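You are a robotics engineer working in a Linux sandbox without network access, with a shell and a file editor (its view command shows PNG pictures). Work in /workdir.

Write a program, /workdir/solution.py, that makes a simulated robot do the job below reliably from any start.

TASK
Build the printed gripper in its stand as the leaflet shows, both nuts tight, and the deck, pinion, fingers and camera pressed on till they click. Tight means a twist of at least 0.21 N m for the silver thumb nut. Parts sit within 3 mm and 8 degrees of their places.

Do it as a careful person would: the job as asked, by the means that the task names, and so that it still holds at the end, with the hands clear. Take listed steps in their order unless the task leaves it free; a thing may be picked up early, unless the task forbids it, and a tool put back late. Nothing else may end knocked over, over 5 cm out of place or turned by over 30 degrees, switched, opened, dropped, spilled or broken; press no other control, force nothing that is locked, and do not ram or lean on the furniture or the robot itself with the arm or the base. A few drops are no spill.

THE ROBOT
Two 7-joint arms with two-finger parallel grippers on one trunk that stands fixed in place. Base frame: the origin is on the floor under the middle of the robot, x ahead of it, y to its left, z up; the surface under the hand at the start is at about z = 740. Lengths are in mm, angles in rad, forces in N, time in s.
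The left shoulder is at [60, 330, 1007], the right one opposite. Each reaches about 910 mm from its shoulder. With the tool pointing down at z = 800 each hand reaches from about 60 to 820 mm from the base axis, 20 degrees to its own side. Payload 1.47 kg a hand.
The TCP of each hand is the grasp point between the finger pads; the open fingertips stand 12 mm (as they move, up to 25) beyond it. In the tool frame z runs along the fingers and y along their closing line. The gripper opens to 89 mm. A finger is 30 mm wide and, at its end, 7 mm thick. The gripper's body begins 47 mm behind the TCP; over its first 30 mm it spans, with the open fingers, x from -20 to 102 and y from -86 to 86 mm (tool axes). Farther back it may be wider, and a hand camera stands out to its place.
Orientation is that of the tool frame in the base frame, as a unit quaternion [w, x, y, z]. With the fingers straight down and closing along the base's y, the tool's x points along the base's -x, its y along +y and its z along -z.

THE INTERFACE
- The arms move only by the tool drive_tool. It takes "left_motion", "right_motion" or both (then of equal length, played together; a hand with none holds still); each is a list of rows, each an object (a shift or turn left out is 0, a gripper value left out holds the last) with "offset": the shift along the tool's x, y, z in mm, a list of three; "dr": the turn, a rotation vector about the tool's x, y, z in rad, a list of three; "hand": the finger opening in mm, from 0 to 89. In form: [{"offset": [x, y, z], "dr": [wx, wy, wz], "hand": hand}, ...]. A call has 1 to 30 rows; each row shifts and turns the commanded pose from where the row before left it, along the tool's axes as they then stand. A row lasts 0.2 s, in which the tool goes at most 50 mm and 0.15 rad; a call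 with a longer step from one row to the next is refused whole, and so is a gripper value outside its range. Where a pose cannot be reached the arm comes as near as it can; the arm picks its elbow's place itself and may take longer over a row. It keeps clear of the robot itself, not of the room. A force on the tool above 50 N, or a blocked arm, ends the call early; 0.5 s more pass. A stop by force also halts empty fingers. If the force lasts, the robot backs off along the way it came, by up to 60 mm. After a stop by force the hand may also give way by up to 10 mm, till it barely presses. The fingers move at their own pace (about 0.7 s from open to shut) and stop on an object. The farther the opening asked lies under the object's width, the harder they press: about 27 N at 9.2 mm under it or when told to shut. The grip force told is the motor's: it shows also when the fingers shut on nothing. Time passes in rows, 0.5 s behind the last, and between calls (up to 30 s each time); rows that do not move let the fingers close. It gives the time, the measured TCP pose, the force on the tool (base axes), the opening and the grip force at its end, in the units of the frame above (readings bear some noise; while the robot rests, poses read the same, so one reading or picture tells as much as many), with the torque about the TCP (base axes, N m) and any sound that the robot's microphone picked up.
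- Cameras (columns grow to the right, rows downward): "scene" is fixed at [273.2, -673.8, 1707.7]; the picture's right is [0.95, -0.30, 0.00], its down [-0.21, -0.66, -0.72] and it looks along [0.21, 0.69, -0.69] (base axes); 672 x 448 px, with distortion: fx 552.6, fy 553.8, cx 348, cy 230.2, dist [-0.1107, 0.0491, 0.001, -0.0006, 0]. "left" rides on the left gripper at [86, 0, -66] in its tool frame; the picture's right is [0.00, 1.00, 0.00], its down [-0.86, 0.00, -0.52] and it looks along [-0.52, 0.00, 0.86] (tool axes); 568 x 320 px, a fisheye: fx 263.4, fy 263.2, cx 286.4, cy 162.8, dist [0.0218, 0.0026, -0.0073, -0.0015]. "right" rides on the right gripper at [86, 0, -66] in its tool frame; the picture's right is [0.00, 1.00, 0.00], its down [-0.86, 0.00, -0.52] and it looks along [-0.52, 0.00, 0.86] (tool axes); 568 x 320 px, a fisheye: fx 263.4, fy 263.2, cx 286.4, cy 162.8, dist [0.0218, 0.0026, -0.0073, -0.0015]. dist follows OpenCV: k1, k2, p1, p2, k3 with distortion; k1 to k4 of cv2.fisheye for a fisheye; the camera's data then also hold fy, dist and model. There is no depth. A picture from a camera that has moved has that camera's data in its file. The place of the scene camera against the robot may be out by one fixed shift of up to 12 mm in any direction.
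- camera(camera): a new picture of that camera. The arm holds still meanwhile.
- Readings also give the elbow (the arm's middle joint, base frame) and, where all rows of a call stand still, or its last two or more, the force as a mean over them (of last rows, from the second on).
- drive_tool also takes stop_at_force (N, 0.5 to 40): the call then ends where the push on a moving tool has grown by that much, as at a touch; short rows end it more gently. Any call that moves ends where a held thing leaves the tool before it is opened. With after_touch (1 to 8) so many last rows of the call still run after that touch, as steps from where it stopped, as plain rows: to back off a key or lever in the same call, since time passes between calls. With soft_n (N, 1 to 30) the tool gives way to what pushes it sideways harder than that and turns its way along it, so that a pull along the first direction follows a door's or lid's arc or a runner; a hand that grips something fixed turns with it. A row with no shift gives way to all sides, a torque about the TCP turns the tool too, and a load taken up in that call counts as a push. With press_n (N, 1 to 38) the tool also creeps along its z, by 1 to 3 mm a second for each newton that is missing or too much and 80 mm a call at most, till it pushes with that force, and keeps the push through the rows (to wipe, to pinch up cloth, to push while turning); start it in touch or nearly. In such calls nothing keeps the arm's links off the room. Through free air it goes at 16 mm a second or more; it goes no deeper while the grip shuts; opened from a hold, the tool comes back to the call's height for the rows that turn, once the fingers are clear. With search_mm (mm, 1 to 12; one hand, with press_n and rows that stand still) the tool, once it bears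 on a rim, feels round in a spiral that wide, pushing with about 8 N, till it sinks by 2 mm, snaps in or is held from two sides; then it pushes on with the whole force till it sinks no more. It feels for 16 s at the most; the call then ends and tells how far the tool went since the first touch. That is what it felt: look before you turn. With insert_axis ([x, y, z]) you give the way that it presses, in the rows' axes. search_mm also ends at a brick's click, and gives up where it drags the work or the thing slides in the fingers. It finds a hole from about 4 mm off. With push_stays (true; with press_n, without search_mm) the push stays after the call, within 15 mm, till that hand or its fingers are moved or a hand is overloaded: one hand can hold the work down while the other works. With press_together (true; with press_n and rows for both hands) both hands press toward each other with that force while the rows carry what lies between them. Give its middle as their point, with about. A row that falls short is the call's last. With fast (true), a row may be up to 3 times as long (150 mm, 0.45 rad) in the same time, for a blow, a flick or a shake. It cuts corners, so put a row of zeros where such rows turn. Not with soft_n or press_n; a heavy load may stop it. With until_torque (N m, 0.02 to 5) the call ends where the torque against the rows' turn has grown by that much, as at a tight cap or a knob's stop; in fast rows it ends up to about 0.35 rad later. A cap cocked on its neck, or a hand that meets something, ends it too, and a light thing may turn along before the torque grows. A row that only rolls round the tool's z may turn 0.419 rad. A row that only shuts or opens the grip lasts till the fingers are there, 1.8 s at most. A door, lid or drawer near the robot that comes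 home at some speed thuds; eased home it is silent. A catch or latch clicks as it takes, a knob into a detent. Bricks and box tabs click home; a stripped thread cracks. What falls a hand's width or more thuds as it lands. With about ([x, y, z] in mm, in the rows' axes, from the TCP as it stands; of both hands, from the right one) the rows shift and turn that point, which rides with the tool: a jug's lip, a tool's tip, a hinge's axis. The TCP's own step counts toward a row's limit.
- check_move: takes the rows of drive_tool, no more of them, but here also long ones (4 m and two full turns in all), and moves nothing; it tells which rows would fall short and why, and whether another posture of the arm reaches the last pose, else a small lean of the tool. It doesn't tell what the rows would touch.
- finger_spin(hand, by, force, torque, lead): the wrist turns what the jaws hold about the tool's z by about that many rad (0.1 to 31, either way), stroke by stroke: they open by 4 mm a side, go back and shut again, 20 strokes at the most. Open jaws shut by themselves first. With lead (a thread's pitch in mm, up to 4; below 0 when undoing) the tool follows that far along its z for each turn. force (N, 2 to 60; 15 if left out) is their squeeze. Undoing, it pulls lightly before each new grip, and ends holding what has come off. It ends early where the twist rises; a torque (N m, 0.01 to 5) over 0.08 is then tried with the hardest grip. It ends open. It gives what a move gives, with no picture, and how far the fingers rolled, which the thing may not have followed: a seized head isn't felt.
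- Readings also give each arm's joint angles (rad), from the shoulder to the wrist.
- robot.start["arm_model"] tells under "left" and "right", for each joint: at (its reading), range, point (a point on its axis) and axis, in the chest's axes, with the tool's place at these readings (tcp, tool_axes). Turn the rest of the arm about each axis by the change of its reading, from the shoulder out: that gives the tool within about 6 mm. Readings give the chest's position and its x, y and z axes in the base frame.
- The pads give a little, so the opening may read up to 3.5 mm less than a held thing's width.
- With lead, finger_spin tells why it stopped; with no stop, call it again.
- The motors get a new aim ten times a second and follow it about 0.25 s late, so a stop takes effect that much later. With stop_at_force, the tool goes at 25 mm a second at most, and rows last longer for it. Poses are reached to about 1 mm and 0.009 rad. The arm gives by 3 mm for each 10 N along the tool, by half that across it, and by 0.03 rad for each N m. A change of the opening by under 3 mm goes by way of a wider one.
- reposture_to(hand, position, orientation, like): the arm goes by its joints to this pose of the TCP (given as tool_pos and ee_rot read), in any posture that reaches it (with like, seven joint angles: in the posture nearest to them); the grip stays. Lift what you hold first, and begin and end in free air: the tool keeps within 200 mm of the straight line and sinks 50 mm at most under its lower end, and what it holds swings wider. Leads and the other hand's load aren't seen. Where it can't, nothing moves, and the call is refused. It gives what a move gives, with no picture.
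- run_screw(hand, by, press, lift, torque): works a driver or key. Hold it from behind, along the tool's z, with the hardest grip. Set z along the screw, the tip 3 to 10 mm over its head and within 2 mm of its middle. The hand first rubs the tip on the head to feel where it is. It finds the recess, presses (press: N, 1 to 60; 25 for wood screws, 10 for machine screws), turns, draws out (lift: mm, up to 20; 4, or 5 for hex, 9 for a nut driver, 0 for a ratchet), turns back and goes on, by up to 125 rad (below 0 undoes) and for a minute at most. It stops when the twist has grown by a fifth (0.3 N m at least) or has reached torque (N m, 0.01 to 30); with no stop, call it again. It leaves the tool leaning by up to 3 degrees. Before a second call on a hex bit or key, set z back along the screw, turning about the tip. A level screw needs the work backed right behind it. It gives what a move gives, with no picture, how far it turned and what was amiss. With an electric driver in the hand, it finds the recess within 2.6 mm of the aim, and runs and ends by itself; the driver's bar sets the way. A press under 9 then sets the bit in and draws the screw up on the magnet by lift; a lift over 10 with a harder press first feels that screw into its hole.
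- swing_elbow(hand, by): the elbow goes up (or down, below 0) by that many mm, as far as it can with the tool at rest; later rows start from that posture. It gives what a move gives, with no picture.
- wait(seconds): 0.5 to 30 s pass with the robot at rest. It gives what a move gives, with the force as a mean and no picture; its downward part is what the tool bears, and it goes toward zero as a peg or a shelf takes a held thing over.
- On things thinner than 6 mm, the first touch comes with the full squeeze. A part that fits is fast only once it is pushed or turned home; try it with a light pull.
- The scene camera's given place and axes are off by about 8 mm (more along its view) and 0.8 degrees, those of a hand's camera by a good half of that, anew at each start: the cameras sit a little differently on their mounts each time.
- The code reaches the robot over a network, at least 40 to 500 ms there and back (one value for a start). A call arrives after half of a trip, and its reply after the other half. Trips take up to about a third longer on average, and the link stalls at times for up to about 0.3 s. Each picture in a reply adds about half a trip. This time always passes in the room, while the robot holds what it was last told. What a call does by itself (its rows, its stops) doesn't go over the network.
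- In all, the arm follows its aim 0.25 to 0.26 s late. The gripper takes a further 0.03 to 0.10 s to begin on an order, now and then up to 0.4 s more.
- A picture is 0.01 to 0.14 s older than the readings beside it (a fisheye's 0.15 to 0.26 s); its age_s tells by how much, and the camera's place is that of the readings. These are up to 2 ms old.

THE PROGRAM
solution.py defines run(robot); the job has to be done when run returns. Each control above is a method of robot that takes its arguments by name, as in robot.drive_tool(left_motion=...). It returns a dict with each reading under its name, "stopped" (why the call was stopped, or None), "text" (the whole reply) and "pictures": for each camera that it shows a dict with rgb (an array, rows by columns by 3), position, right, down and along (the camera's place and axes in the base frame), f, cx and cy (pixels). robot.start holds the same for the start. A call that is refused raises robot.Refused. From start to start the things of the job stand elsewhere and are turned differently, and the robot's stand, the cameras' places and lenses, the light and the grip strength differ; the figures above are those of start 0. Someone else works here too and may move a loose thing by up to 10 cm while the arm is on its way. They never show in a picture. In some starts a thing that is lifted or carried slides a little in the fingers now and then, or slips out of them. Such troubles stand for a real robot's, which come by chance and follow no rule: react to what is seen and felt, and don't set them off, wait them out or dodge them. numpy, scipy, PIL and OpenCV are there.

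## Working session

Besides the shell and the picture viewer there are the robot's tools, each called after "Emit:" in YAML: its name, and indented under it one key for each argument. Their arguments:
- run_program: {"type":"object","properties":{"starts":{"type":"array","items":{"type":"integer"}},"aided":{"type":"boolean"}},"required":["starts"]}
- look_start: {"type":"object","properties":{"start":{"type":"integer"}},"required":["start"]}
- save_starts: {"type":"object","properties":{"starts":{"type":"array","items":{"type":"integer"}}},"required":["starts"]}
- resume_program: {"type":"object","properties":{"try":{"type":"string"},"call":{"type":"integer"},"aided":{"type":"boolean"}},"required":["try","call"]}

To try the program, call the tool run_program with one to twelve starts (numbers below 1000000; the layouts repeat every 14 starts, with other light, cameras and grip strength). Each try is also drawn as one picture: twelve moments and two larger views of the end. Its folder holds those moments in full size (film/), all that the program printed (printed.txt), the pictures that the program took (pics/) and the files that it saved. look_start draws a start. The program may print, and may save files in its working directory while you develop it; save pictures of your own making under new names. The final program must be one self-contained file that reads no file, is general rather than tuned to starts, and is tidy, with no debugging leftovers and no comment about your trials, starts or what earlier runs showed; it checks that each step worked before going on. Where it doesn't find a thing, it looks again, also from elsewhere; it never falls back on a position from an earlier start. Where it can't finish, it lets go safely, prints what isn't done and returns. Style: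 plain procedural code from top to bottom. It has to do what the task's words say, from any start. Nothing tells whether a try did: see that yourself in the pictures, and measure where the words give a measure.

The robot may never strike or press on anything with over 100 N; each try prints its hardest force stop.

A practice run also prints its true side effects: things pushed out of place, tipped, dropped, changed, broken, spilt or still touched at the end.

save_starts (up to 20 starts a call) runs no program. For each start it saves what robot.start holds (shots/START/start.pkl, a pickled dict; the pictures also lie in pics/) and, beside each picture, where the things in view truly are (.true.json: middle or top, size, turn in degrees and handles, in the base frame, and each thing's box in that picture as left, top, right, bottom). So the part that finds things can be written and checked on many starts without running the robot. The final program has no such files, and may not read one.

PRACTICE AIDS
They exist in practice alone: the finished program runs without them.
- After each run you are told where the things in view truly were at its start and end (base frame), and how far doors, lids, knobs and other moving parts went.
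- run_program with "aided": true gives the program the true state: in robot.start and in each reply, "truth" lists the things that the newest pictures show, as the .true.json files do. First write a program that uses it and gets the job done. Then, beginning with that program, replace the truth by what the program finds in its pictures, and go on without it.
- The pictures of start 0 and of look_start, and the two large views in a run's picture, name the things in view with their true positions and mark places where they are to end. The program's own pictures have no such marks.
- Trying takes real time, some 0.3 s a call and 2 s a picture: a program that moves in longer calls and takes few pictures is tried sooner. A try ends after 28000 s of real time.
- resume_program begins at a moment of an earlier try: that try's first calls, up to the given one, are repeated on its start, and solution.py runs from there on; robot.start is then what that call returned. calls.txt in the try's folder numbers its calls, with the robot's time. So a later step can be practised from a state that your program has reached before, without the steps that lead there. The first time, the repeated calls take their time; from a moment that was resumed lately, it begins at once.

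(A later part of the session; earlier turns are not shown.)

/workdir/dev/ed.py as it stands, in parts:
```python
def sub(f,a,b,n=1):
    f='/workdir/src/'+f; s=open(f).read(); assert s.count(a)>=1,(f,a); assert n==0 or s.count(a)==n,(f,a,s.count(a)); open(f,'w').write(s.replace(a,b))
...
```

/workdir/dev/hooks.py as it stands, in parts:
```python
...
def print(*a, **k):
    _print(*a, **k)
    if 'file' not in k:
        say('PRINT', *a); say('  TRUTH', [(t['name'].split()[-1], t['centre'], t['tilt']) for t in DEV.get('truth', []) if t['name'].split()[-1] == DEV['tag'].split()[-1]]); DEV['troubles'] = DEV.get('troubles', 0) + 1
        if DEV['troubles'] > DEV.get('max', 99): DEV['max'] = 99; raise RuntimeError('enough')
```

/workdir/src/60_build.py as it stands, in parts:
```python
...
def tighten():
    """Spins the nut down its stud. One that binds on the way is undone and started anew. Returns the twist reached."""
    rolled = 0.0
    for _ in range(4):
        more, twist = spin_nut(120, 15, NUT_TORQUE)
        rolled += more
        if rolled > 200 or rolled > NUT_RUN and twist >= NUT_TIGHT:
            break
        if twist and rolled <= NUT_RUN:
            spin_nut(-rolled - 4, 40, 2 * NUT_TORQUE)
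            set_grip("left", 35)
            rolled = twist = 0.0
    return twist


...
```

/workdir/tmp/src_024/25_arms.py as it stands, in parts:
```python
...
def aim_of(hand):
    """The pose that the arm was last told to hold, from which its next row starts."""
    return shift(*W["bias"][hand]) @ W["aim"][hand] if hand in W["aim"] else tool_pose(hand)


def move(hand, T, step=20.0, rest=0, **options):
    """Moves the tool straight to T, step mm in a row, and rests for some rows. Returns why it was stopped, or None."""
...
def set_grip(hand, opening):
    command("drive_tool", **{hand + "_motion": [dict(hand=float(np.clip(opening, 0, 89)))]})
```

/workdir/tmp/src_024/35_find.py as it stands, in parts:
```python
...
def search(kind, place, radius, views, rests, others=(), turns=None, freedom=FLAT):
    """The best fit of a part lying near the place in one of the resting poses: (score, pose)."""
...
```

View /workdir/runs/025_start37/film.png

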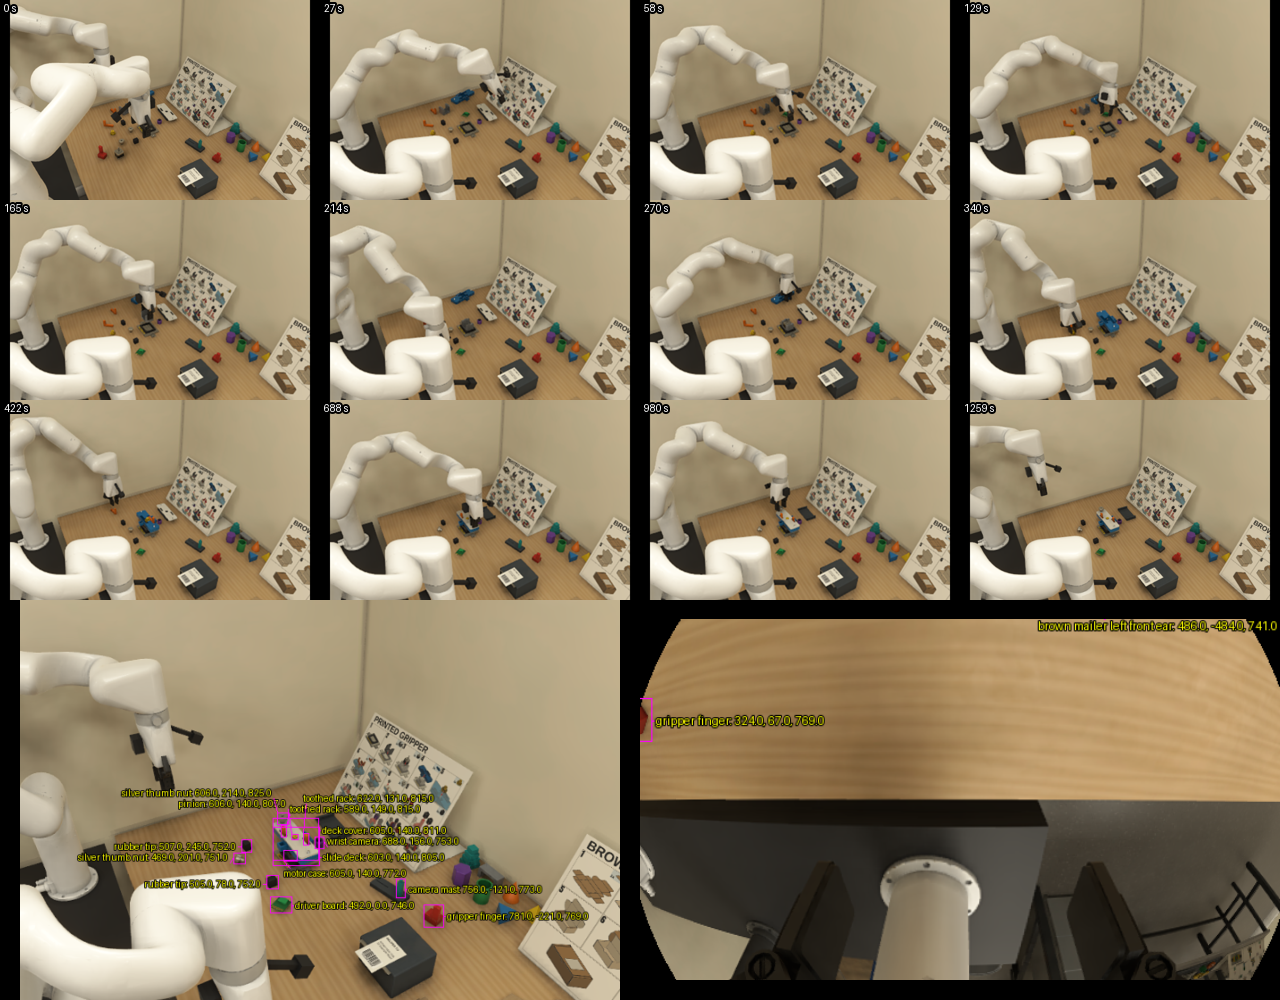

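```bash
cd /workdir; python3 - <<'E'
import sys; sys.path.insert(0,'dev')
from ed import *
sub('60_build.py','''    rolled = 0.0
    for _ in range(4):
        more, twist''','''    start, rolled = aim_of("left"), 0.0
    for _ in range(4):
        more, twist''')
sub('60_build.py','''            set_grip("left", 35)
''','''            move("left", start, step=1, stop_at_force=5)
            set_grip("left", 35)
''')
import re,glob
for f in sorted(glob.glob('runs/02[1-4]*/dev.txt')):
    v=[float(m[1]) for l in open(f) if 'n=17' in l for m in [re.search(r' w 27\.\d ([\d.]+)',l)] if m]
    print(f.split('/')[1][4:],v[:4],end='; ')
E
cat src/40_travel.py src/45_survey.py
```

```text
start0 [24.3, 24.5, 24.1, 24.2]; start10 []; start11 [19.3, 18.9, 19.0, 18.5]; start12 [23.9, 22.7, 23.1, 23.5]; start13 [23.3, 25.3]; start3 []; start7 [24.5, 25.1, 25.2]; start8 [24.3]; start9 [23.5, 23.5, 23.1, 24.5]; start14 [24.5, 23.5]; start15 [23.7, 22.0, 24.1]; start16 [22.8, 23.6]; start17 [23.7, 23.8, 23.5, 23.7]; start18 [24.1]; start19 [24.3, 0.1, 23.7, 24.0]; start20 []; start22 [24.9]; start24 [17.0, 19.1, 19.0, 18.8]; start20 [23.2, 22.3, 22.1]; start21 [23.1, 23.2, 23.0, 23.1]; start22 [24.3, 23.7, 23.0]; start23 [24.1, 21.8]; start25 [25.5, 24.9, 23.7, 24.6]; start26 [18.0, 18.3, 18.7, 17.9]; start27 [23.1, 25.1]; start28 [24.7, 25.4]; start29 [23.2, 24.4]; start28 [24.9, 24.9, 23.9, 24.1]; start29 [25.0, 25.5]; start30 [18.8, 18.0]; start32 [23.2, 23.1, 24.0]; start36 [23.8, 25.1]; start37 [17.9, 19.0, 18.5, 18.3]; start39 [25.1, 23.2, 24.3]; start40 [24.0, 24.8]; start41 [24.5, 25.7, 25.8]; 
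# ---------------------------------------------------------------- keeping clear of things

FLOOR_CORNER, FLOOR_CELLS = np.array([100.0, -550.0]), (950, 1250)
BALL = np.vstack([level(circle(1, n=12), 0), level(circle(0.7, n=6), -0.7), [[0, 0, -1]]])
PARKED = dict(left=shift(330, 290, 1000) @ turn(z=180) @ DOWN, right=shift(260, -370, 930) @ turn(z=180) @ DOWN)


@functools.cache
def grown_room(margin):
    return cv2.dilate(W["room"], np.ones((2 * margin + 1,) * 2))


def terrain(margin, without=None, more=()):
    """The heights of all things and of the room in cells of 1 mm, grown sideways by the margin."""
    things = [(kind, T, margin) for kind, T in known(without)] + list(more)
    solids = [(apply(T, s.reshape(-1, 3)), m) for kind, T, m in things for s in SHAPES[kind]["solids"]]
    ground = np.zeros(FLOOR_CELLS, np.float32)
    for corners, grow in sorted(solids, key=lambda s: s[0][:, 2].max()):
        outline = (corners[:, None, :2] + circle(grow - 0.3, n=8) - FLOOR_CORNER).reshape(-1, 2)[:, ::-1]
        cv2.fillConvexPoly(ground, cv2.convexHull(np.round(outline * 8).astype(np.int32)), corners[:, 2].max(), shift=3)
    return np.maximum(ground, grown_room(margin), out=ground)


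def skyline(without=None, more=()):
    """What a hand travels over: the terrain, but no lower than a loose part that someone may have moved."""
    return np.maximum(terrain(10, without, more), W["table"] + 52)


def headroom(points, ground):
    i, j = np.clip(points[:, :2] - FLOOR_CORNER + 0.5, 0, np.subtract(FLOOR_CELLS, 1)).astype(int).T
    return np.min(points[:, 2] - ground[i, j])


@functools.cache
def hand_skin(opening):
    """Points over the hand's surface, in the tool frame."""
    points = []
    for solid in hand_solids(opening):
        low, high = solid.min((0, 1)), solid.max((0, 1))
        counts = 2 + ((high - low) / (5 if high[2] > -20 else 9)).astype(int)
        grid = np.stack(np.meshgrid(*map(np.linspace, low, high, counts)), -1).reshape(-1, 3)
        points.append(grid[np.any((grid == low) | (grid == high), axis=1)])
    return np.vstack(points)


def arm_skin(hand, q):
    p = forward(hand, q)[1]
    return np.vstack([c + r * BALL for c, r in ((p[3], 100), ((p[3] + p[5]) / 2, 85), (p[5], 92), (p[6], 55))])


def loaded_skin(hand):
    """Points over the hand and over what it holds."""
    load = held_by(hand)
    points = hand_skin(round(opening_of(hand)))
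    return points if load is None else np.vstack([points, apply(load["in_hand"], SHAPES[load["kind"]]["skin"])])


def hovering(T, points, ground, least=25):
    """T raised till these points, given in its frame, are well above the ground."""
    return raised(T, np.clip(18 - headroom(apply(T, points), ground), least, 160))


def rise(hand):
    carry(hand, hovering(tool_pose(hand), loaded_skin(hand), skyline()), step=10)


def keep_clear(hand, points):
    """Lifts the hand if these points of it are close over something."""
    if headroom(apply(tool_pose(hand), points), skyline()) < 12:
        carry(hand, hovering(tool_pose(hand), points, skyline()), step=10)


def ready_grip(hand, opening):
    """Sets the empty fingers to that opening, where they touch nothing."""
    keep_clear(hand, np.vstack([hand_skin(round(w)) for w in np.linspace(opening_of(hand), opening, 4)]))
    set_grip(hand, opening)


def reachable(hand, T, ground):
    q = posture(hand, T)
    return q is not None and headroom(arm_skin(hand, q), ground) > 0


def way_is_clear(hand, postures, ground):
    points = loaded_skin(hand)[::3]
    return all(headroom(np.vstack([apply(forward(hand, q)[0], points), arm_skin(hand, q)]), ground) > 8
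               for a, b in zip(postures, postures[1:])
               for q in np.linspace(a, b, int(np.abs(b - a).max() / 0.04) + 3)[1:-1])


def lifted(hand, T, height, inward):
    """T at that height over the table or more, and drawn toward the table's middle till the arm reaches it."""
    middle = np.array([430.0, 0.3 * shoulder(hand)[1], max(T[2, 3], W["table"] + height)])
    for share in np.linspace(inward, 1, 11):
        U = shift(*(middle - T[:3, 3]) * [share, share, 1]) @ T
        if posture(hand, U) is not None:
            return U
    return T


def swing(hand, T, q, splits=3):
    """Takes the arm to T and the joint angles q, in halves if the robot won't go there at once."""
    try:
        stopped = reposture(hand, T, q)
    except Refusal:
        if not splits:
            raise
        half = (joints_of(hand) + q) / 2
        swing(hand, forward(hand, half)[0], half, splits - 1)
        return swing(hand, T, q, splits - 1)
    if stopped:
        raise Trouble(f"the {hand} arm was stopped on its way: {stopped}")


def travel(hand, T):
    """Takes the hand to T by its joints, over and around what stands in the way."""
    other = HANDS[hand == "left"]
    if W["at_work"] == other:
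        W["at_work"] = None
        travel(other, PARKED[other])
    keep_clear(hand, loaded_skin(hand))
    start, ground = tool_pose(hand), skyline()
    routes = [[T]]
    for inward, height in itertools.product((0, 0.3, 1), (130, 160, 200, 260, 320)):
        a, b = lifted(hand, start, height, inward), lifted(hand, T, height, inward)
        routes += [[b, T], [a, T], [a, b, T]]
    for route in routes:
        postures = [posture(hand, U) for U in route]
        if all(q is not None for q in postures) and way_is_clear(hand, [joints_of(hand)] + postures, ground):
            break
    else:
        raise Refusal(f"the {hand} hand has no clear way")
    W["at_work"] = W["at_work"] if T is PARKED[hand] else hand
    for U, q in zip(route, postures):
        swing(hand, U, q)


def look(hand):
    """A picture from the hand's camera, once the arm has come to rest."""
    command("wait", seconds=0.5)
    view = as_view(hand, W["robot"].camera(camera=hand)["pictures"][hand])
    W["bias"][hand] = view["tool"][:3, 3] - W["read"][hand + "_tool_pos"]
    return view


def look_at(hand, aim, distance, stances):
    """A picture of a point from the first (yaw, pitch) of the tool that is within reach, or None."""
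    ground = skyline()
    for yaw, pitch in stances:
        T = turn(z=yaw) @ turn(y=pitch) @ DOWN
        T = shift(*aim - apply(T @ MOUNT, [0, 0, distance])) @ T
        if headroom(apply(T, loaded_skin(hand)), ground) > 15 and reachable(hand, T, ground):
            with contextlib.suppress(Refusal):
                travel(hand, T)
                return look(hand)
    return None


def nearer_hands(point):
    return sorted(HANDS, key=lambda hand: np.linalg.norm(point - shoulder(hand)) - 60 * (hand == "left"))


def views_around(point, distance, yaws):
    """Close pictures of a point from those of these sides that a hand reaches."""
    for hand in nearer_hands(point):
        ready_grip(hand, 89)
        views = [look_at(hand, point, distance, [(yaw, -10), (yaw, 5), (yaw, 25)])
                 or look_at(hand, point, distance + 40, [(yaw, -10), (yaw, 5), (yaw, 25)]) for yaw in yaws]
        if any(views):
            return list(filter(None, views))
    return []


# ---------------------------------------------------------------- the table

def stand_in(view, stand):
    """Where the corners of the stand show in a picture, and how sure that is."""
    fits = []
    for z in (-5, 0, 5):
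        T = search("stand", stand[:2, 3], 14, [view], [(shift(z=z), 360)], turns=[heading(stand)])[1]
        fits.append(refine("stand", T, [view], (3, 3, 3, 0.2, 0.2, 1), spreads=(2, 2, 1.5, 1, 1, 1)))
    T, support = max(fits, key=lambda f: f[1])
    return pixels(view, apply(inv(camera_pose(view)) @ T, SHAPES["stand"]["corners"])), support


def calibrate(stand, views):
    """Finds how the cameras truly sit on the hands from pictures of the stand. Returns the stand's pose."""
    def frames(x):
        errors = {hand: W["camera_error"][hand] @ nudge(x[6 * i + 6:]) for i, hand in enumerate(HANDS)}
        return [inv(v["nominal"] @ errors[v["hand"]]) @ stand @ nudge(x) for v in views]

    def misses(x):
        off = [(pixels(v, apply(T, SHAPES["stand"]["corners"])) - uv) * sure ** 3
               for v, T, (uv, sure) in zip(views, frames(x), seen)]
        return np.r_[np.ravel(off) / 3, x / sigma]

    seen = [stand_in(view, stand) for view in views]
    sigma = np.array([8, 8, 0.5, 0.02, 0.02, 2] + [4, 4, 4, 0.4, 0.4, 0.4] * 2)
    x = optimize.least_squares(misses, np.zeros(18), loss="soft_l1", f_scale=0.3).x
    for spreads in ((1.5, 1.5, 1), (1, 1, 1), None):
        stand = stand @ nudge(x)
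        for i, hand in enumerate(HANDS):
            W["camera_error"][hand] = W["camera_error"][hand] @ nudge(x[6 * i + 6:])
        if spreads:
            sights = [(v,) + visible_edges("stand", stand, v) for v in views]
            x, support = fit_edges(sights, frames, sigma / 4, spreads)
    return stand, support


def footprints(things, margin):
    """The cells of the table's grid that these things cover."""
    covered = np.zeros(table_grid().shape[:2], np.uint8)
    for kind, T in things:
        for solid in SHAPES[kind]["solids"]:
            outline = (apply(T, solid.reshape(-1, 3)) - table_grid()[0, 0])[:, 1::-1] * 2
            cv2.fillConvexPoly(covered, cv2.convexHull(outline.astype(np.int32)), 1, shift=3)
    return ndimage.distance_transform_edt(covered == 0) * 4 <= margin


def known(without=None):
    return [(t["kind"], t["pose"]) for t in W["things"] if t is not without and not t["hand"]]


def add_thing(kind, pose, fixed=False):
    W["things"].append(dict(kind=kind, pose=pose, fixed=fixed, hand=None, perched=False))
    return W["things"][-1]


def find_bounds(views):
    """Where the table's wood ends: at the wall to the left and at the leaflet behind the stand."""
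    wood, _ = colour_map("wood", views, 0)
    x, y = table_grid()[:, 0, 0], table_grid()[0, :, 1]
    along_wall = np.percentile(wood[(x > 450) & (x < 850)], 50, axis=0)
    along_leaflet = np.percentile(wood[:, np.abs(y - W["stand"][1, 3]) < 150], 85, axis=1)
    W["wall"] = y[(y > W["stand"][1, 3] + 200) & ((along_wall < 0.5) | (y == y[-1]))][0] - 6
    W["leaflet"] = x[(x > W["stand"][0, 3] + 150) & ((along_leaflet < 0.5) | (x == x[-1]))][0] - 2


def map_room(views):
    """The heights of the table, the wall, the leaflet and whatever else is not a known thing."""
    wood, _ = colour_map("wood", views, 0)
    clutter = ndimage.binary_opening((wood < 0.7) & ~footprints(known(), 16), np.ones((9, 9)))
    x, y = table_grid()[..., 0], table_grid()[..., 1]
    clutter &= (y < W["wall"]) & (x > 280)
    runs, _ = ndimage.label(wood[np.searchsorted(x[:, 0], W["leaflet"] + 8)] < 0.5)
    span = ndimage.binary_dilation(runs == runs[np.searchsorted(y[0], W["stand"][1, 3])], iterations=5)
    beyond = x - W["leaflet"] - np.where(span, 0, 90)
    heights = np.maximum(80 * (clutter & ~(span & (beyond > -30))), (beyond > -3) * (10 + 2.7 * beyond))
    heights = np.where(y < W["wall"], heights, 2000)
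    i, j = [np.clip((np.arange(n) + a - b + 2) // 4, 0, m - 1).astype(int)
            for n, a, b, m in zip(FLOOR_CELLS, FLOOR_CORNER, table_grid()[0, 0], wood.shape)]
    W["room"] = (W["table"] + heights[np.ix_(i, j)]).astype(np.float32)
    grown_room.cache_clear()


def missing(kind):
    return COUNTS[kind] - sum(t["kind"] == kind for t in W["things"])


def in_socket(kind, T):
    """The pose T, raised if it is that of the mast standing in its block."""
    held = kind == "mast" and lean(T) < 10 and any(k == "block" and apart(T, U) < 45 for k, U in known())
    return raised(T, W["table"] + SOCKET_HEIGHT - T[2, 3]) if held else T


def rests_at(kind, place):
    """A part's resting poses at that place, where the mast may stand in its block."""
    base = shift(*place[:2], W["table"])
    return [(inv(base) @ in_socket(kind, base @ T), period) for T, period in resting_poses(kind)]


def accept(fits, least):
    """Adds the best of these fits, (kind, score, pose), while their kind is missing and their place is free."""
    for kind, score, T in sorted(fits, key=lambda f: -f[1]):
        middle = apply(T, SHAPES[kind]["middle"])
        taken = any(within(SHAPES[k]["hulls"], apply(inv(U), [[*middle[:2], U[2, 3] + 3], middle]), 4).any()
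                    for k, U in known() if {k, kind} not in ({"mast", "block"}, {"cover", "rest"}))
        mistaken = score < 0.6 and any(k == kind and np.linalg.norm(middle - m) < 20 for k, m in W["mistaken"])
        if score > least and missing(kind) > 0 and not taken and not mistaken:
            add_thing(kind, T)["score"] = score


def find_things(views):
    """Finds the loose things anew: where they were last seen, then the surest of the rest, and toppled ones last."""
    last_seen = [(t["kind"], t["pose"]) for t in W["things"] if not (t["fixed"] or t["hand"] or t["perched"])]
    W["things"] = [t for t in W["things"] if t["fixed"] or t["hand"]]
    near = [(kind, T, best_views(kind, T, views, 2, known())) for kind, T in last_seen]
    accept([(kind, *judge(kind, T, vs, known())) for kind, T, vs in near if vs], 0.5)
    x, y = table_grid()[..., 0], table_grid()[..., 1]
    on_table = (y < W["wall"] - 5) & (x > 260) & (x < W["leaflet"] + np.where(np.abs(y - W["stand"][1, 3]) > 220, 25, -10))
    for least, extra, toppled in ((0.55, 1, False), (0.4, 5, False), (0.35, 3, True), (0.25, 3, False), (0.2, 3, True)):
        allowed = on_table & ~footprints([k for k in known() if k[0] not in ("block", "rest")], 5)
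        accept([(kind, *fit) for kind in COUNTS if missing(kind) > 0
                for fit in candidates(kind, views, allowed, missing(kind) + extra, known(), toppled)], least)
    for thing in W["things"]:
        if not thing["fixed"] and not thing["hand"]:
            thing["pose"] = in_socket(thing["kind"], thing["pose"])


def survey_views(offset=0):
    """Pictures of the whole table from above."""
    lines = [("right", -130, (420, 590, 760)), ("left", 90, (420, 590, 760)), ("left", 300, (760, 590, 420))]
    views = [look_at(hand, np.array([x - offset, y - offset, W["table"]]), 290, [(180, 22), (180, 32)])
             for hand, y, xs in lines for x in xs]
    return [view for view in views if view is not None]


def climb(kind, T, views, others, freedom=FREE):
    """Improves the fit of a part by trying steps around it, wide ones if it may lie at any tilt: (score, pose)."""
    sizes, spreads = ((5, 5, 5, 8, 8, 8), (8, 6, 4, 3)) if freedom is FREE else ((1.5, 1.5, 0, 0, 0, 3), (1.5,))
    steps = np.unique(np.vstack([np.zeros(6), np.diag(sizes), -np.diag(sizes)]) + 0.0, axis=0)
    best = (0.0, T)
    for _ in range(8):
        score, T = best
        pivot = shift(*apply(T, SHAPES[kind]["middle"]))
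        for step in steps:
            U, _ = refine(kind, pivot @ nudge(step) @ inv(pivot) @ T, views, freedom, others, spreads)
            best = max(best, judge(kind, U, views, others, freedom), key=lambda b: b[0])
        if best[0] < score + 0.01:
            break
    return best


def study(thing):
    """Finds out from all sides how a part lies that may have toppled. Forgets it if it isn't there."""
    kind, others = thing["kind"], known(thing)
    middle = apply(thing["pose"], SHAPES[kind]["middle"])
    views, score = views_around(middle, 175, (270, 180, 90)), 0.0
    if views:
        fits = [search(kind, middle, 14, views, [rest], others) for rest in rests_at(kind, middle) + toppled_poses(kind)]
        score, T = max(fits, key=lambda f: f[0] * np.mean([explained(kind, f[1], v, others) for v in views]))
        leaning = climb(kind, T, views, others) if score < 0.5 else (0.0, T)
        if leaning[0] > max(score + 0.15, 0.45):
            (score, T), thing["perched"] = leaning, True
        thing.update(pose=T, score=score)
    if score < 0.3:
        forget(thing)
        W["mistaken"].append((kind, middle))


def colour_peaks(kind, views):
    """The places on and around the gripper that show the kind's colour from most sides."""
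    grid = apply(W["stand"], np.mgrid[-132:133:4, -112:113:4, 6:140:4].transpose(1, 2, 3, 0))
    total = 0.0
    for view in views:
        like = likeness(view, kind)
        for other, T in known():
            mask = silhouette(other, T, view)
            if mask.any() and like[mask > 0].mean() > 0.3:
                like[cv2.dilate(mask, np.ones((5, 5))) > 0] = 0
        uv = pixels(view, apply(inv(camera_pose(view)), grid))
        total = total + sample(like, uv) * in_picture(view, uv) / len(views)
    total = ndimage.gaussian_filter(total ** 2, np.sort(SHAPES[kind]["size"])[1] / 16)
    peaks = np.argwhere((total == ndimage.maximum_filter(total, 7)) & (total > 0.02))
    return [grid[tuple(p)] for p in sorted(peaks, key=lambda p: -total[tuple(p)])[:3]]


def find_fallen(kind, goal):
    """Looks for a lost part on and around the gripper, at any tilt."""
    views, others = views_around(W["stand"][:3, 3] + [0, 0, 60], 215, range(30, 360, 60)), known()
    if not views:
        raise Trouble("no camera gets a close look at the gripper")
    starts = [raised(goal, z) for z in (2, 15, 30)]
    directions = sorted((d for d in itertools.product((-1, 0, 1), repeat=3) if any(d)), key=np.linalg.norm)
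    tilts = tilted_poses(kind, [d / np.linalg.norm(d) for d in directions])
    for place in colour_peaks(kind, views):
        rests = [(raised(T, place[2] - W["table"] - apply(T, SHAPES[kind]["middle"])[2]), period) for T, period in tilts]
        near = best_views(kind, shift(*place[:2], W["table"]) @ rests[0][0], views, 3, others) or views
        starts.append(search(kind, place, 10, near, rests, others, freedom=FREE)[1])
    fits = [climb(kind, T, best_views(kind, T, views, 4, others) or views, others) for T in starts]
    enough = 0.2 if kind == "rack" else 0.5  # of a rack in its channel only the post shows
    fits = [(score * ramp(np.sort([shown(kind, T, v, others) for v in views])[-3:].mean(), 0.1, enough), T)
            for score, T in fits]
    for score, T in sorted(fits, key=lambda f: -f[0]):
        middle = apply(T, SHAPES[kind]["middle"])
        if score > 0.3 and all(np.linalg.norm(apply(U, SHAPES[k]["middle"]) - middle) > 10 for k, U in others if k == kind):
            add_thing(kind, T).update(score=score, perched=True)
            return
```

```bash
cd /workdir; cat src/20_shapes.py
```

```text
# ---------------------------------------------------------------- shapes

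def rect(x0, x1, y0, y1):
    return np.array([[x0, y0], [x1, y0], [x1, y1], [x0, y1]], float)


def circle(r, x=0.0, n=20):
    a = np.arange(n) * 2 * np.pi / n
    return np.c_[x + r * np.cos(a), r * np.sin(a)]


def rounded(hx, hy, r, n=3):
    corners = []
    for k, (sx, sy) in enumerate([(1, 1), (-1, 1), (-1, -1), (1, -1)]):
        a = (k + np.arange(n + 1) / n) * np.pi / 2
        corners.append(np.c_[sx * (hx - r) + r * np.cos(a), sy * (hy - r) + r * np.sin(a)])
    return np.vstack(corners)


def level(outline, z):
    return np.c_[np.asarray(outline, float), np.full(len(outline), float(z))]


def prism(outline, z0, z1, top=None):
    return np.stack([level(outline, z0), level(outline if top is None else top, z1)])


def box(x0, x1, y0, y1, z0, z1, taper=0.0):
    return prism(rect(x0, x1, y0, y1), z0, z1, rect(x0 + taper, x1 - taper, y0 + taper, y1 - taper))


def faces(solid):
    """The normals and offsets of a convex solid's faces: sides, bottom, top."""
    low, high = solid
    normals = np.cross(np.roll(low, -1, 0) - low, high - low)
    normals = np.vstack([normals / np.linalg.norm(normals, axis=1, keepdims=True), [0, 0, -1], [0, 0, 1]])
    return normals, np.sum(normals * np.vstack([low, low[:1], high[:1]]), axis=1)


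def within(hulls, points, margin=0.0):
    return np.any([np.all(points @ n.T <= d + margin, axis=-1) for n, d in hulls], axis=0)


def shape(solids, marks=(), step=1.5):
    """Convex solids and outlines drawn on them, with points along their edges and over their skin."""
    hulls = [faces(s) for s in solids]
    facing = [(0, np.sign(m[0, 1]), 0) if np.ptp(m[:, 2]) else (0, 0, 1 if m[0, 2] else -1) for m in marks]
    lines = [(a, b, n, n) for m, n in zip(marks, facing) for a, b in zip(m, np.roll(m, -1, 0))]
    skin = []
    for (low, high), (n, _) in zip(solids, hulls):
        for i in range(len(low)):
            lines += [(low[i - 1], low[i], n[:-2][i - 1], n[-2]), (high[i - 1], high[i], n[:-2][i - 1], n[-1]),
                      (low[i], high[i], n[i], n[:-2][i - 1])]
        lo, hi = low.min(0), np.maximum(low.max(0), high.max(0))
        grid = np.stack(np.meshgrid(*[np.linspace(a + 0.6, b - 0.6, 2 + int((b - a) / (2.5 * step)))
                                      for a, b in zip(lo, hi)]), -1).reshape(-1, 3)
        skin.append(grid[within([faces((low, high))], grid) & ~within([faces((low, high))], grid, -2.5)])
    lines = np.array(lines, float)
    length = np.linalg.norm(lines[:, 1] - lines[:, 0], axis=1)
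    counts = np.maximum(1, np.round(length / step)).astype(int)
    start, end, n1, n2 = np.repeat(lines, counts, 0).transpose(1, 0, 2)
    points = start + np.concatenate([(np.arange(k) + 0.5) / k for k in counts])[:, None] * (end - start)
    along = (end - start) / np.repeat(length, counts)[:, None]
    a = (np.arange(24)[:, None] + 0.5) * np.pi / 12
    ring = n1[:, None] * np.cos(a) + np.cross(along, n1)[:, None] * np.sin(a)
    filled = within(hulls, points[:, None] + 0.2 * ring).mean(1)
    drawn = np.all(n1 == n2, axis=1)
    smooth = (np.sum(n1 * n2, axis=1) > 0.85) & ~drawn
    keep = drawn | (filled < 0.47) | (smooth & (filled < 0.55))
    corners = np.vstack([s.reshape(-1, 3) for s in solids])
    return dict(solids=solids, hulls=hulls, corners=corners, skin=np.vstack(skin), points=points[keep],
                along=along[keep], n1=n1[keep], n2=n2[keep], smooth=smooth[keep], drawn=drawn[keep],
                middle=(corners.min(0) + corners.max(0)) / 2, size=np.ptp(corners, axis=0))


def part_shapes():
    """Each part as it sits in the gripper, its origin under its middle. x is to the right, y to the back."""
    pocket = [[-28.8, -22.8], [18.9, -22.8], [28.8, -12.9], [28.8, 22.8], [-28.8, 22.8]]
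    key = [[18.9, -22.8], [28.8, -22.8], [28.8, -12.9]]
    keyed_wall = [[18.4, -22], [18.6, -22], [28, -12.6], [28, 22], [18.4, 22]]
    channel = np.array([[-46.5, -23.3], [28.3, -23.3], [28.3, -9.8], [15.9, -9.8], [15.9, 9.8], [46.5, 9.8]])
    motor = rounded(17.35, 17.35, 3.8, 1)
    slot = rect(13.3, 46.9, 14.1, 23.3)
    tooth = level([[9.1, -1.85], [13.9, -0.35], [13.9, 0.35], [9.1, 1.85]], 0)
    rack_tooth = np.array([[-2.35, -1.8], [-0.55, -6.3], [0.55, -6.3], [2.35, -1.8]])
    return dict(
        stand=shape([box(-49.7, 49.7, -41.7, 41.7, 0, 8), box(49.7, 71.8, -11.7, 11.7, 0, 4.5),
                     box(-71.8, -49.7, -11.7, 11.7, 0, 4.5), box(-36, 36, -30, -22.8, 8, 16), box(-36, 36, 22.8, 30, 8, 16),
                     box(-36, -28.8, -22.8, 22.8, 8, 16), box(28.8, 36, -22.8, 22.8, 8, 16), prism(key, 8, 16)],
                    [level(pocket, 8), level(rect(-36, 36, -30, 30), 8)], 2.5),
        case=shape([box(-18.4, 18.4, -22, 22, 0, 5), box(-18.4, 18.4, -22, -18.1, 5, 10),
                    box(-18.4, 18.4, 18.1, 22, 5, 10), box(-28, -18.4, -22, 22, 0, 42), prism(keyed_wall, 0, 42),
                    box(20.2, 26.2, -3, 3, 42, 46.3), box(20.2, 26.2, -3, 3, 46.3, 47.4, 1),
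                    box(-26.2, -20.2, -7, 7, 42, 46.3), box(-26.2, -20.2, -7, 7, 46.3, 47.4, 1)], step=2),
        motor=shape([prism(motor, 0, 33.7), prism(circle(11), 33.7, 36), prism(circle(2.45, n=12), 36, 59.7)],
                    [level(motor, 9.3), level(motor, 25.8)], 2),
        deck=shape([prism(rounded(84, 27, 6.4), 0, 18.8), box(-11, 11, -48, -27, 0, 15.5),
                    box(-23, 23, 27, 42.5, 0, 15.5), prism(circle(2.9, 74, 12), 18.8, 30),
                    prism(circle(2.9, -74, 12), 18.8, 30)],
                   [level(np.vstack([channel, -channel]), 18.8), level(rect(-6.3, 6.3, -44.4, -31.8), 15.5),
                    level(rect(-18.3, 18.3, 35.5, 37.5), 15.5)], 2.5),
        pinion=shape([prism(circle(9.6), 0, 9.6), prism(circle(8.1), 9.6, 21)]
                     + [prism(apply(turn(z=30 * k), tooth)[:, :2], 0, 9.6) for k in range(12)],
                     [level(circle(2.75, n=12), z) for z in (0, 21)]),
        rack=shape([box(-27, 27, -1.8, 6.5, 0, 10.3), box(15.3, 27, -1.7, 6.5, 10.3, 36.3),
                    box(15.3, 27, -1.7, 6.5, 36.3, 38, 1.3)]
                   + [prism(rack_tooth + [-24.6 + 2 * np.pi * k, 0], 0, 10.3) for k in range(8)]),
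        cover=shape([prism(rounded(84, 27, 6.6), 0, 5)],
                    [level(m, 5) for m in (slot, -slot, circle(8.65), circle(3.3, 74, 12), circle(3.3, -74, 12))], 2),
        nut=shape([prism(circle(7.5), 0, 12.7), prism(circle(13.6), 12.7, 22.8)],
                  [level(circle(3.5, n=12), z) for z in (0, 22.8)]),
        finger=shape([box(-13, 13, -17.5, 17.5, 0, 18.8), box(-13, -3.2, -17.5, -1.7, 18.8, 56.5),
                      box(-13, -3.2, -17.5, -1.7, 56.5, 58, 1.5)], [level(rect(-3.4, 9.1, 4.9, 13.9), 0)]),
        tip=shape([box(-8.4, 8.4, -11.35, 11.35, 0, 23.2), box(-8.4, 8.4, -11.35, 11.35, 23.2, 25, 1.5)],
                  [level(rect(-5.4, 5.4, -8.4, 8.4), 0)]),
        board=shape([box(-17.9, 17.9, -0.8, 0.8, 0, 40), box(-11, 11, -6.4, 6.4, 22, 37.8)],
                    [level(rect(-15.9, 15.9, 1.1, 8.2), y)[:, [0, 2, 1]] for y in (-0.8, 0.8)]),
        mast=shape([box(-6, 6, -6, 6, 0, 50), prism(circle(3.85, n=16), 50, 57.8),
                    prism(circle(3.85, n=16), 57.8, 59, circle(2.8, n=16))]),
        camera=shape([prism(circle(13), 0, 18.3), prism(circle(13), 18.3, 20, circle(12)), prism(circle(6.8), 20, 25.6)],
                     [level(circle(4.2, n=12), 0)]),
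        block=shape([box(-52.5, 52.5, -18, 18, 0, 12)], step=2.5),
        rest=shape([box(-60, 60, -30, 30, 0, 4), box(-60, -50, -30, 30, 4, 14), box(50, 60, -30, 30, 4, 14)], step=2.5))


SHAPES = part_shapes()


def fingertip(opening):
    """How far the fingertips stand beyond the TCP."""
    return -25.0 + 50.0 * np.sqrt(1 - ((opening - 22.0) / 100.0) ** 2)


def hand_solids(opening):
    """The fingers and the gripper's body in the tool frame."""
    y, z = opening / 2, fingertip(opening)
    solids = [box(-29, 29, -52, 52, -75, -44), box(-38, 38, -52, 52, -185, -75), box(-57, -30, -25, 25, -119, -79),
              box(72, 109, -14, 14, -98, -61), box(30, 75, -6, 6, -122, -80)]
    for x, y0, y1, z0, z1 in ((16, 0, 6.7, -39, 0), (9, 6.7, 12.5, -39, -9), (15, 0, 15, -70, -39),
                              (8, 15, 30, -72, -48), (8, 30, 50, -85, -57)):
        solids += [box(-x, x, y + y0, y + y1, z + z0, z + z1), box(-x, x, -y - y1, -y - y0, z + z0, z + z1)]
    return solids
```

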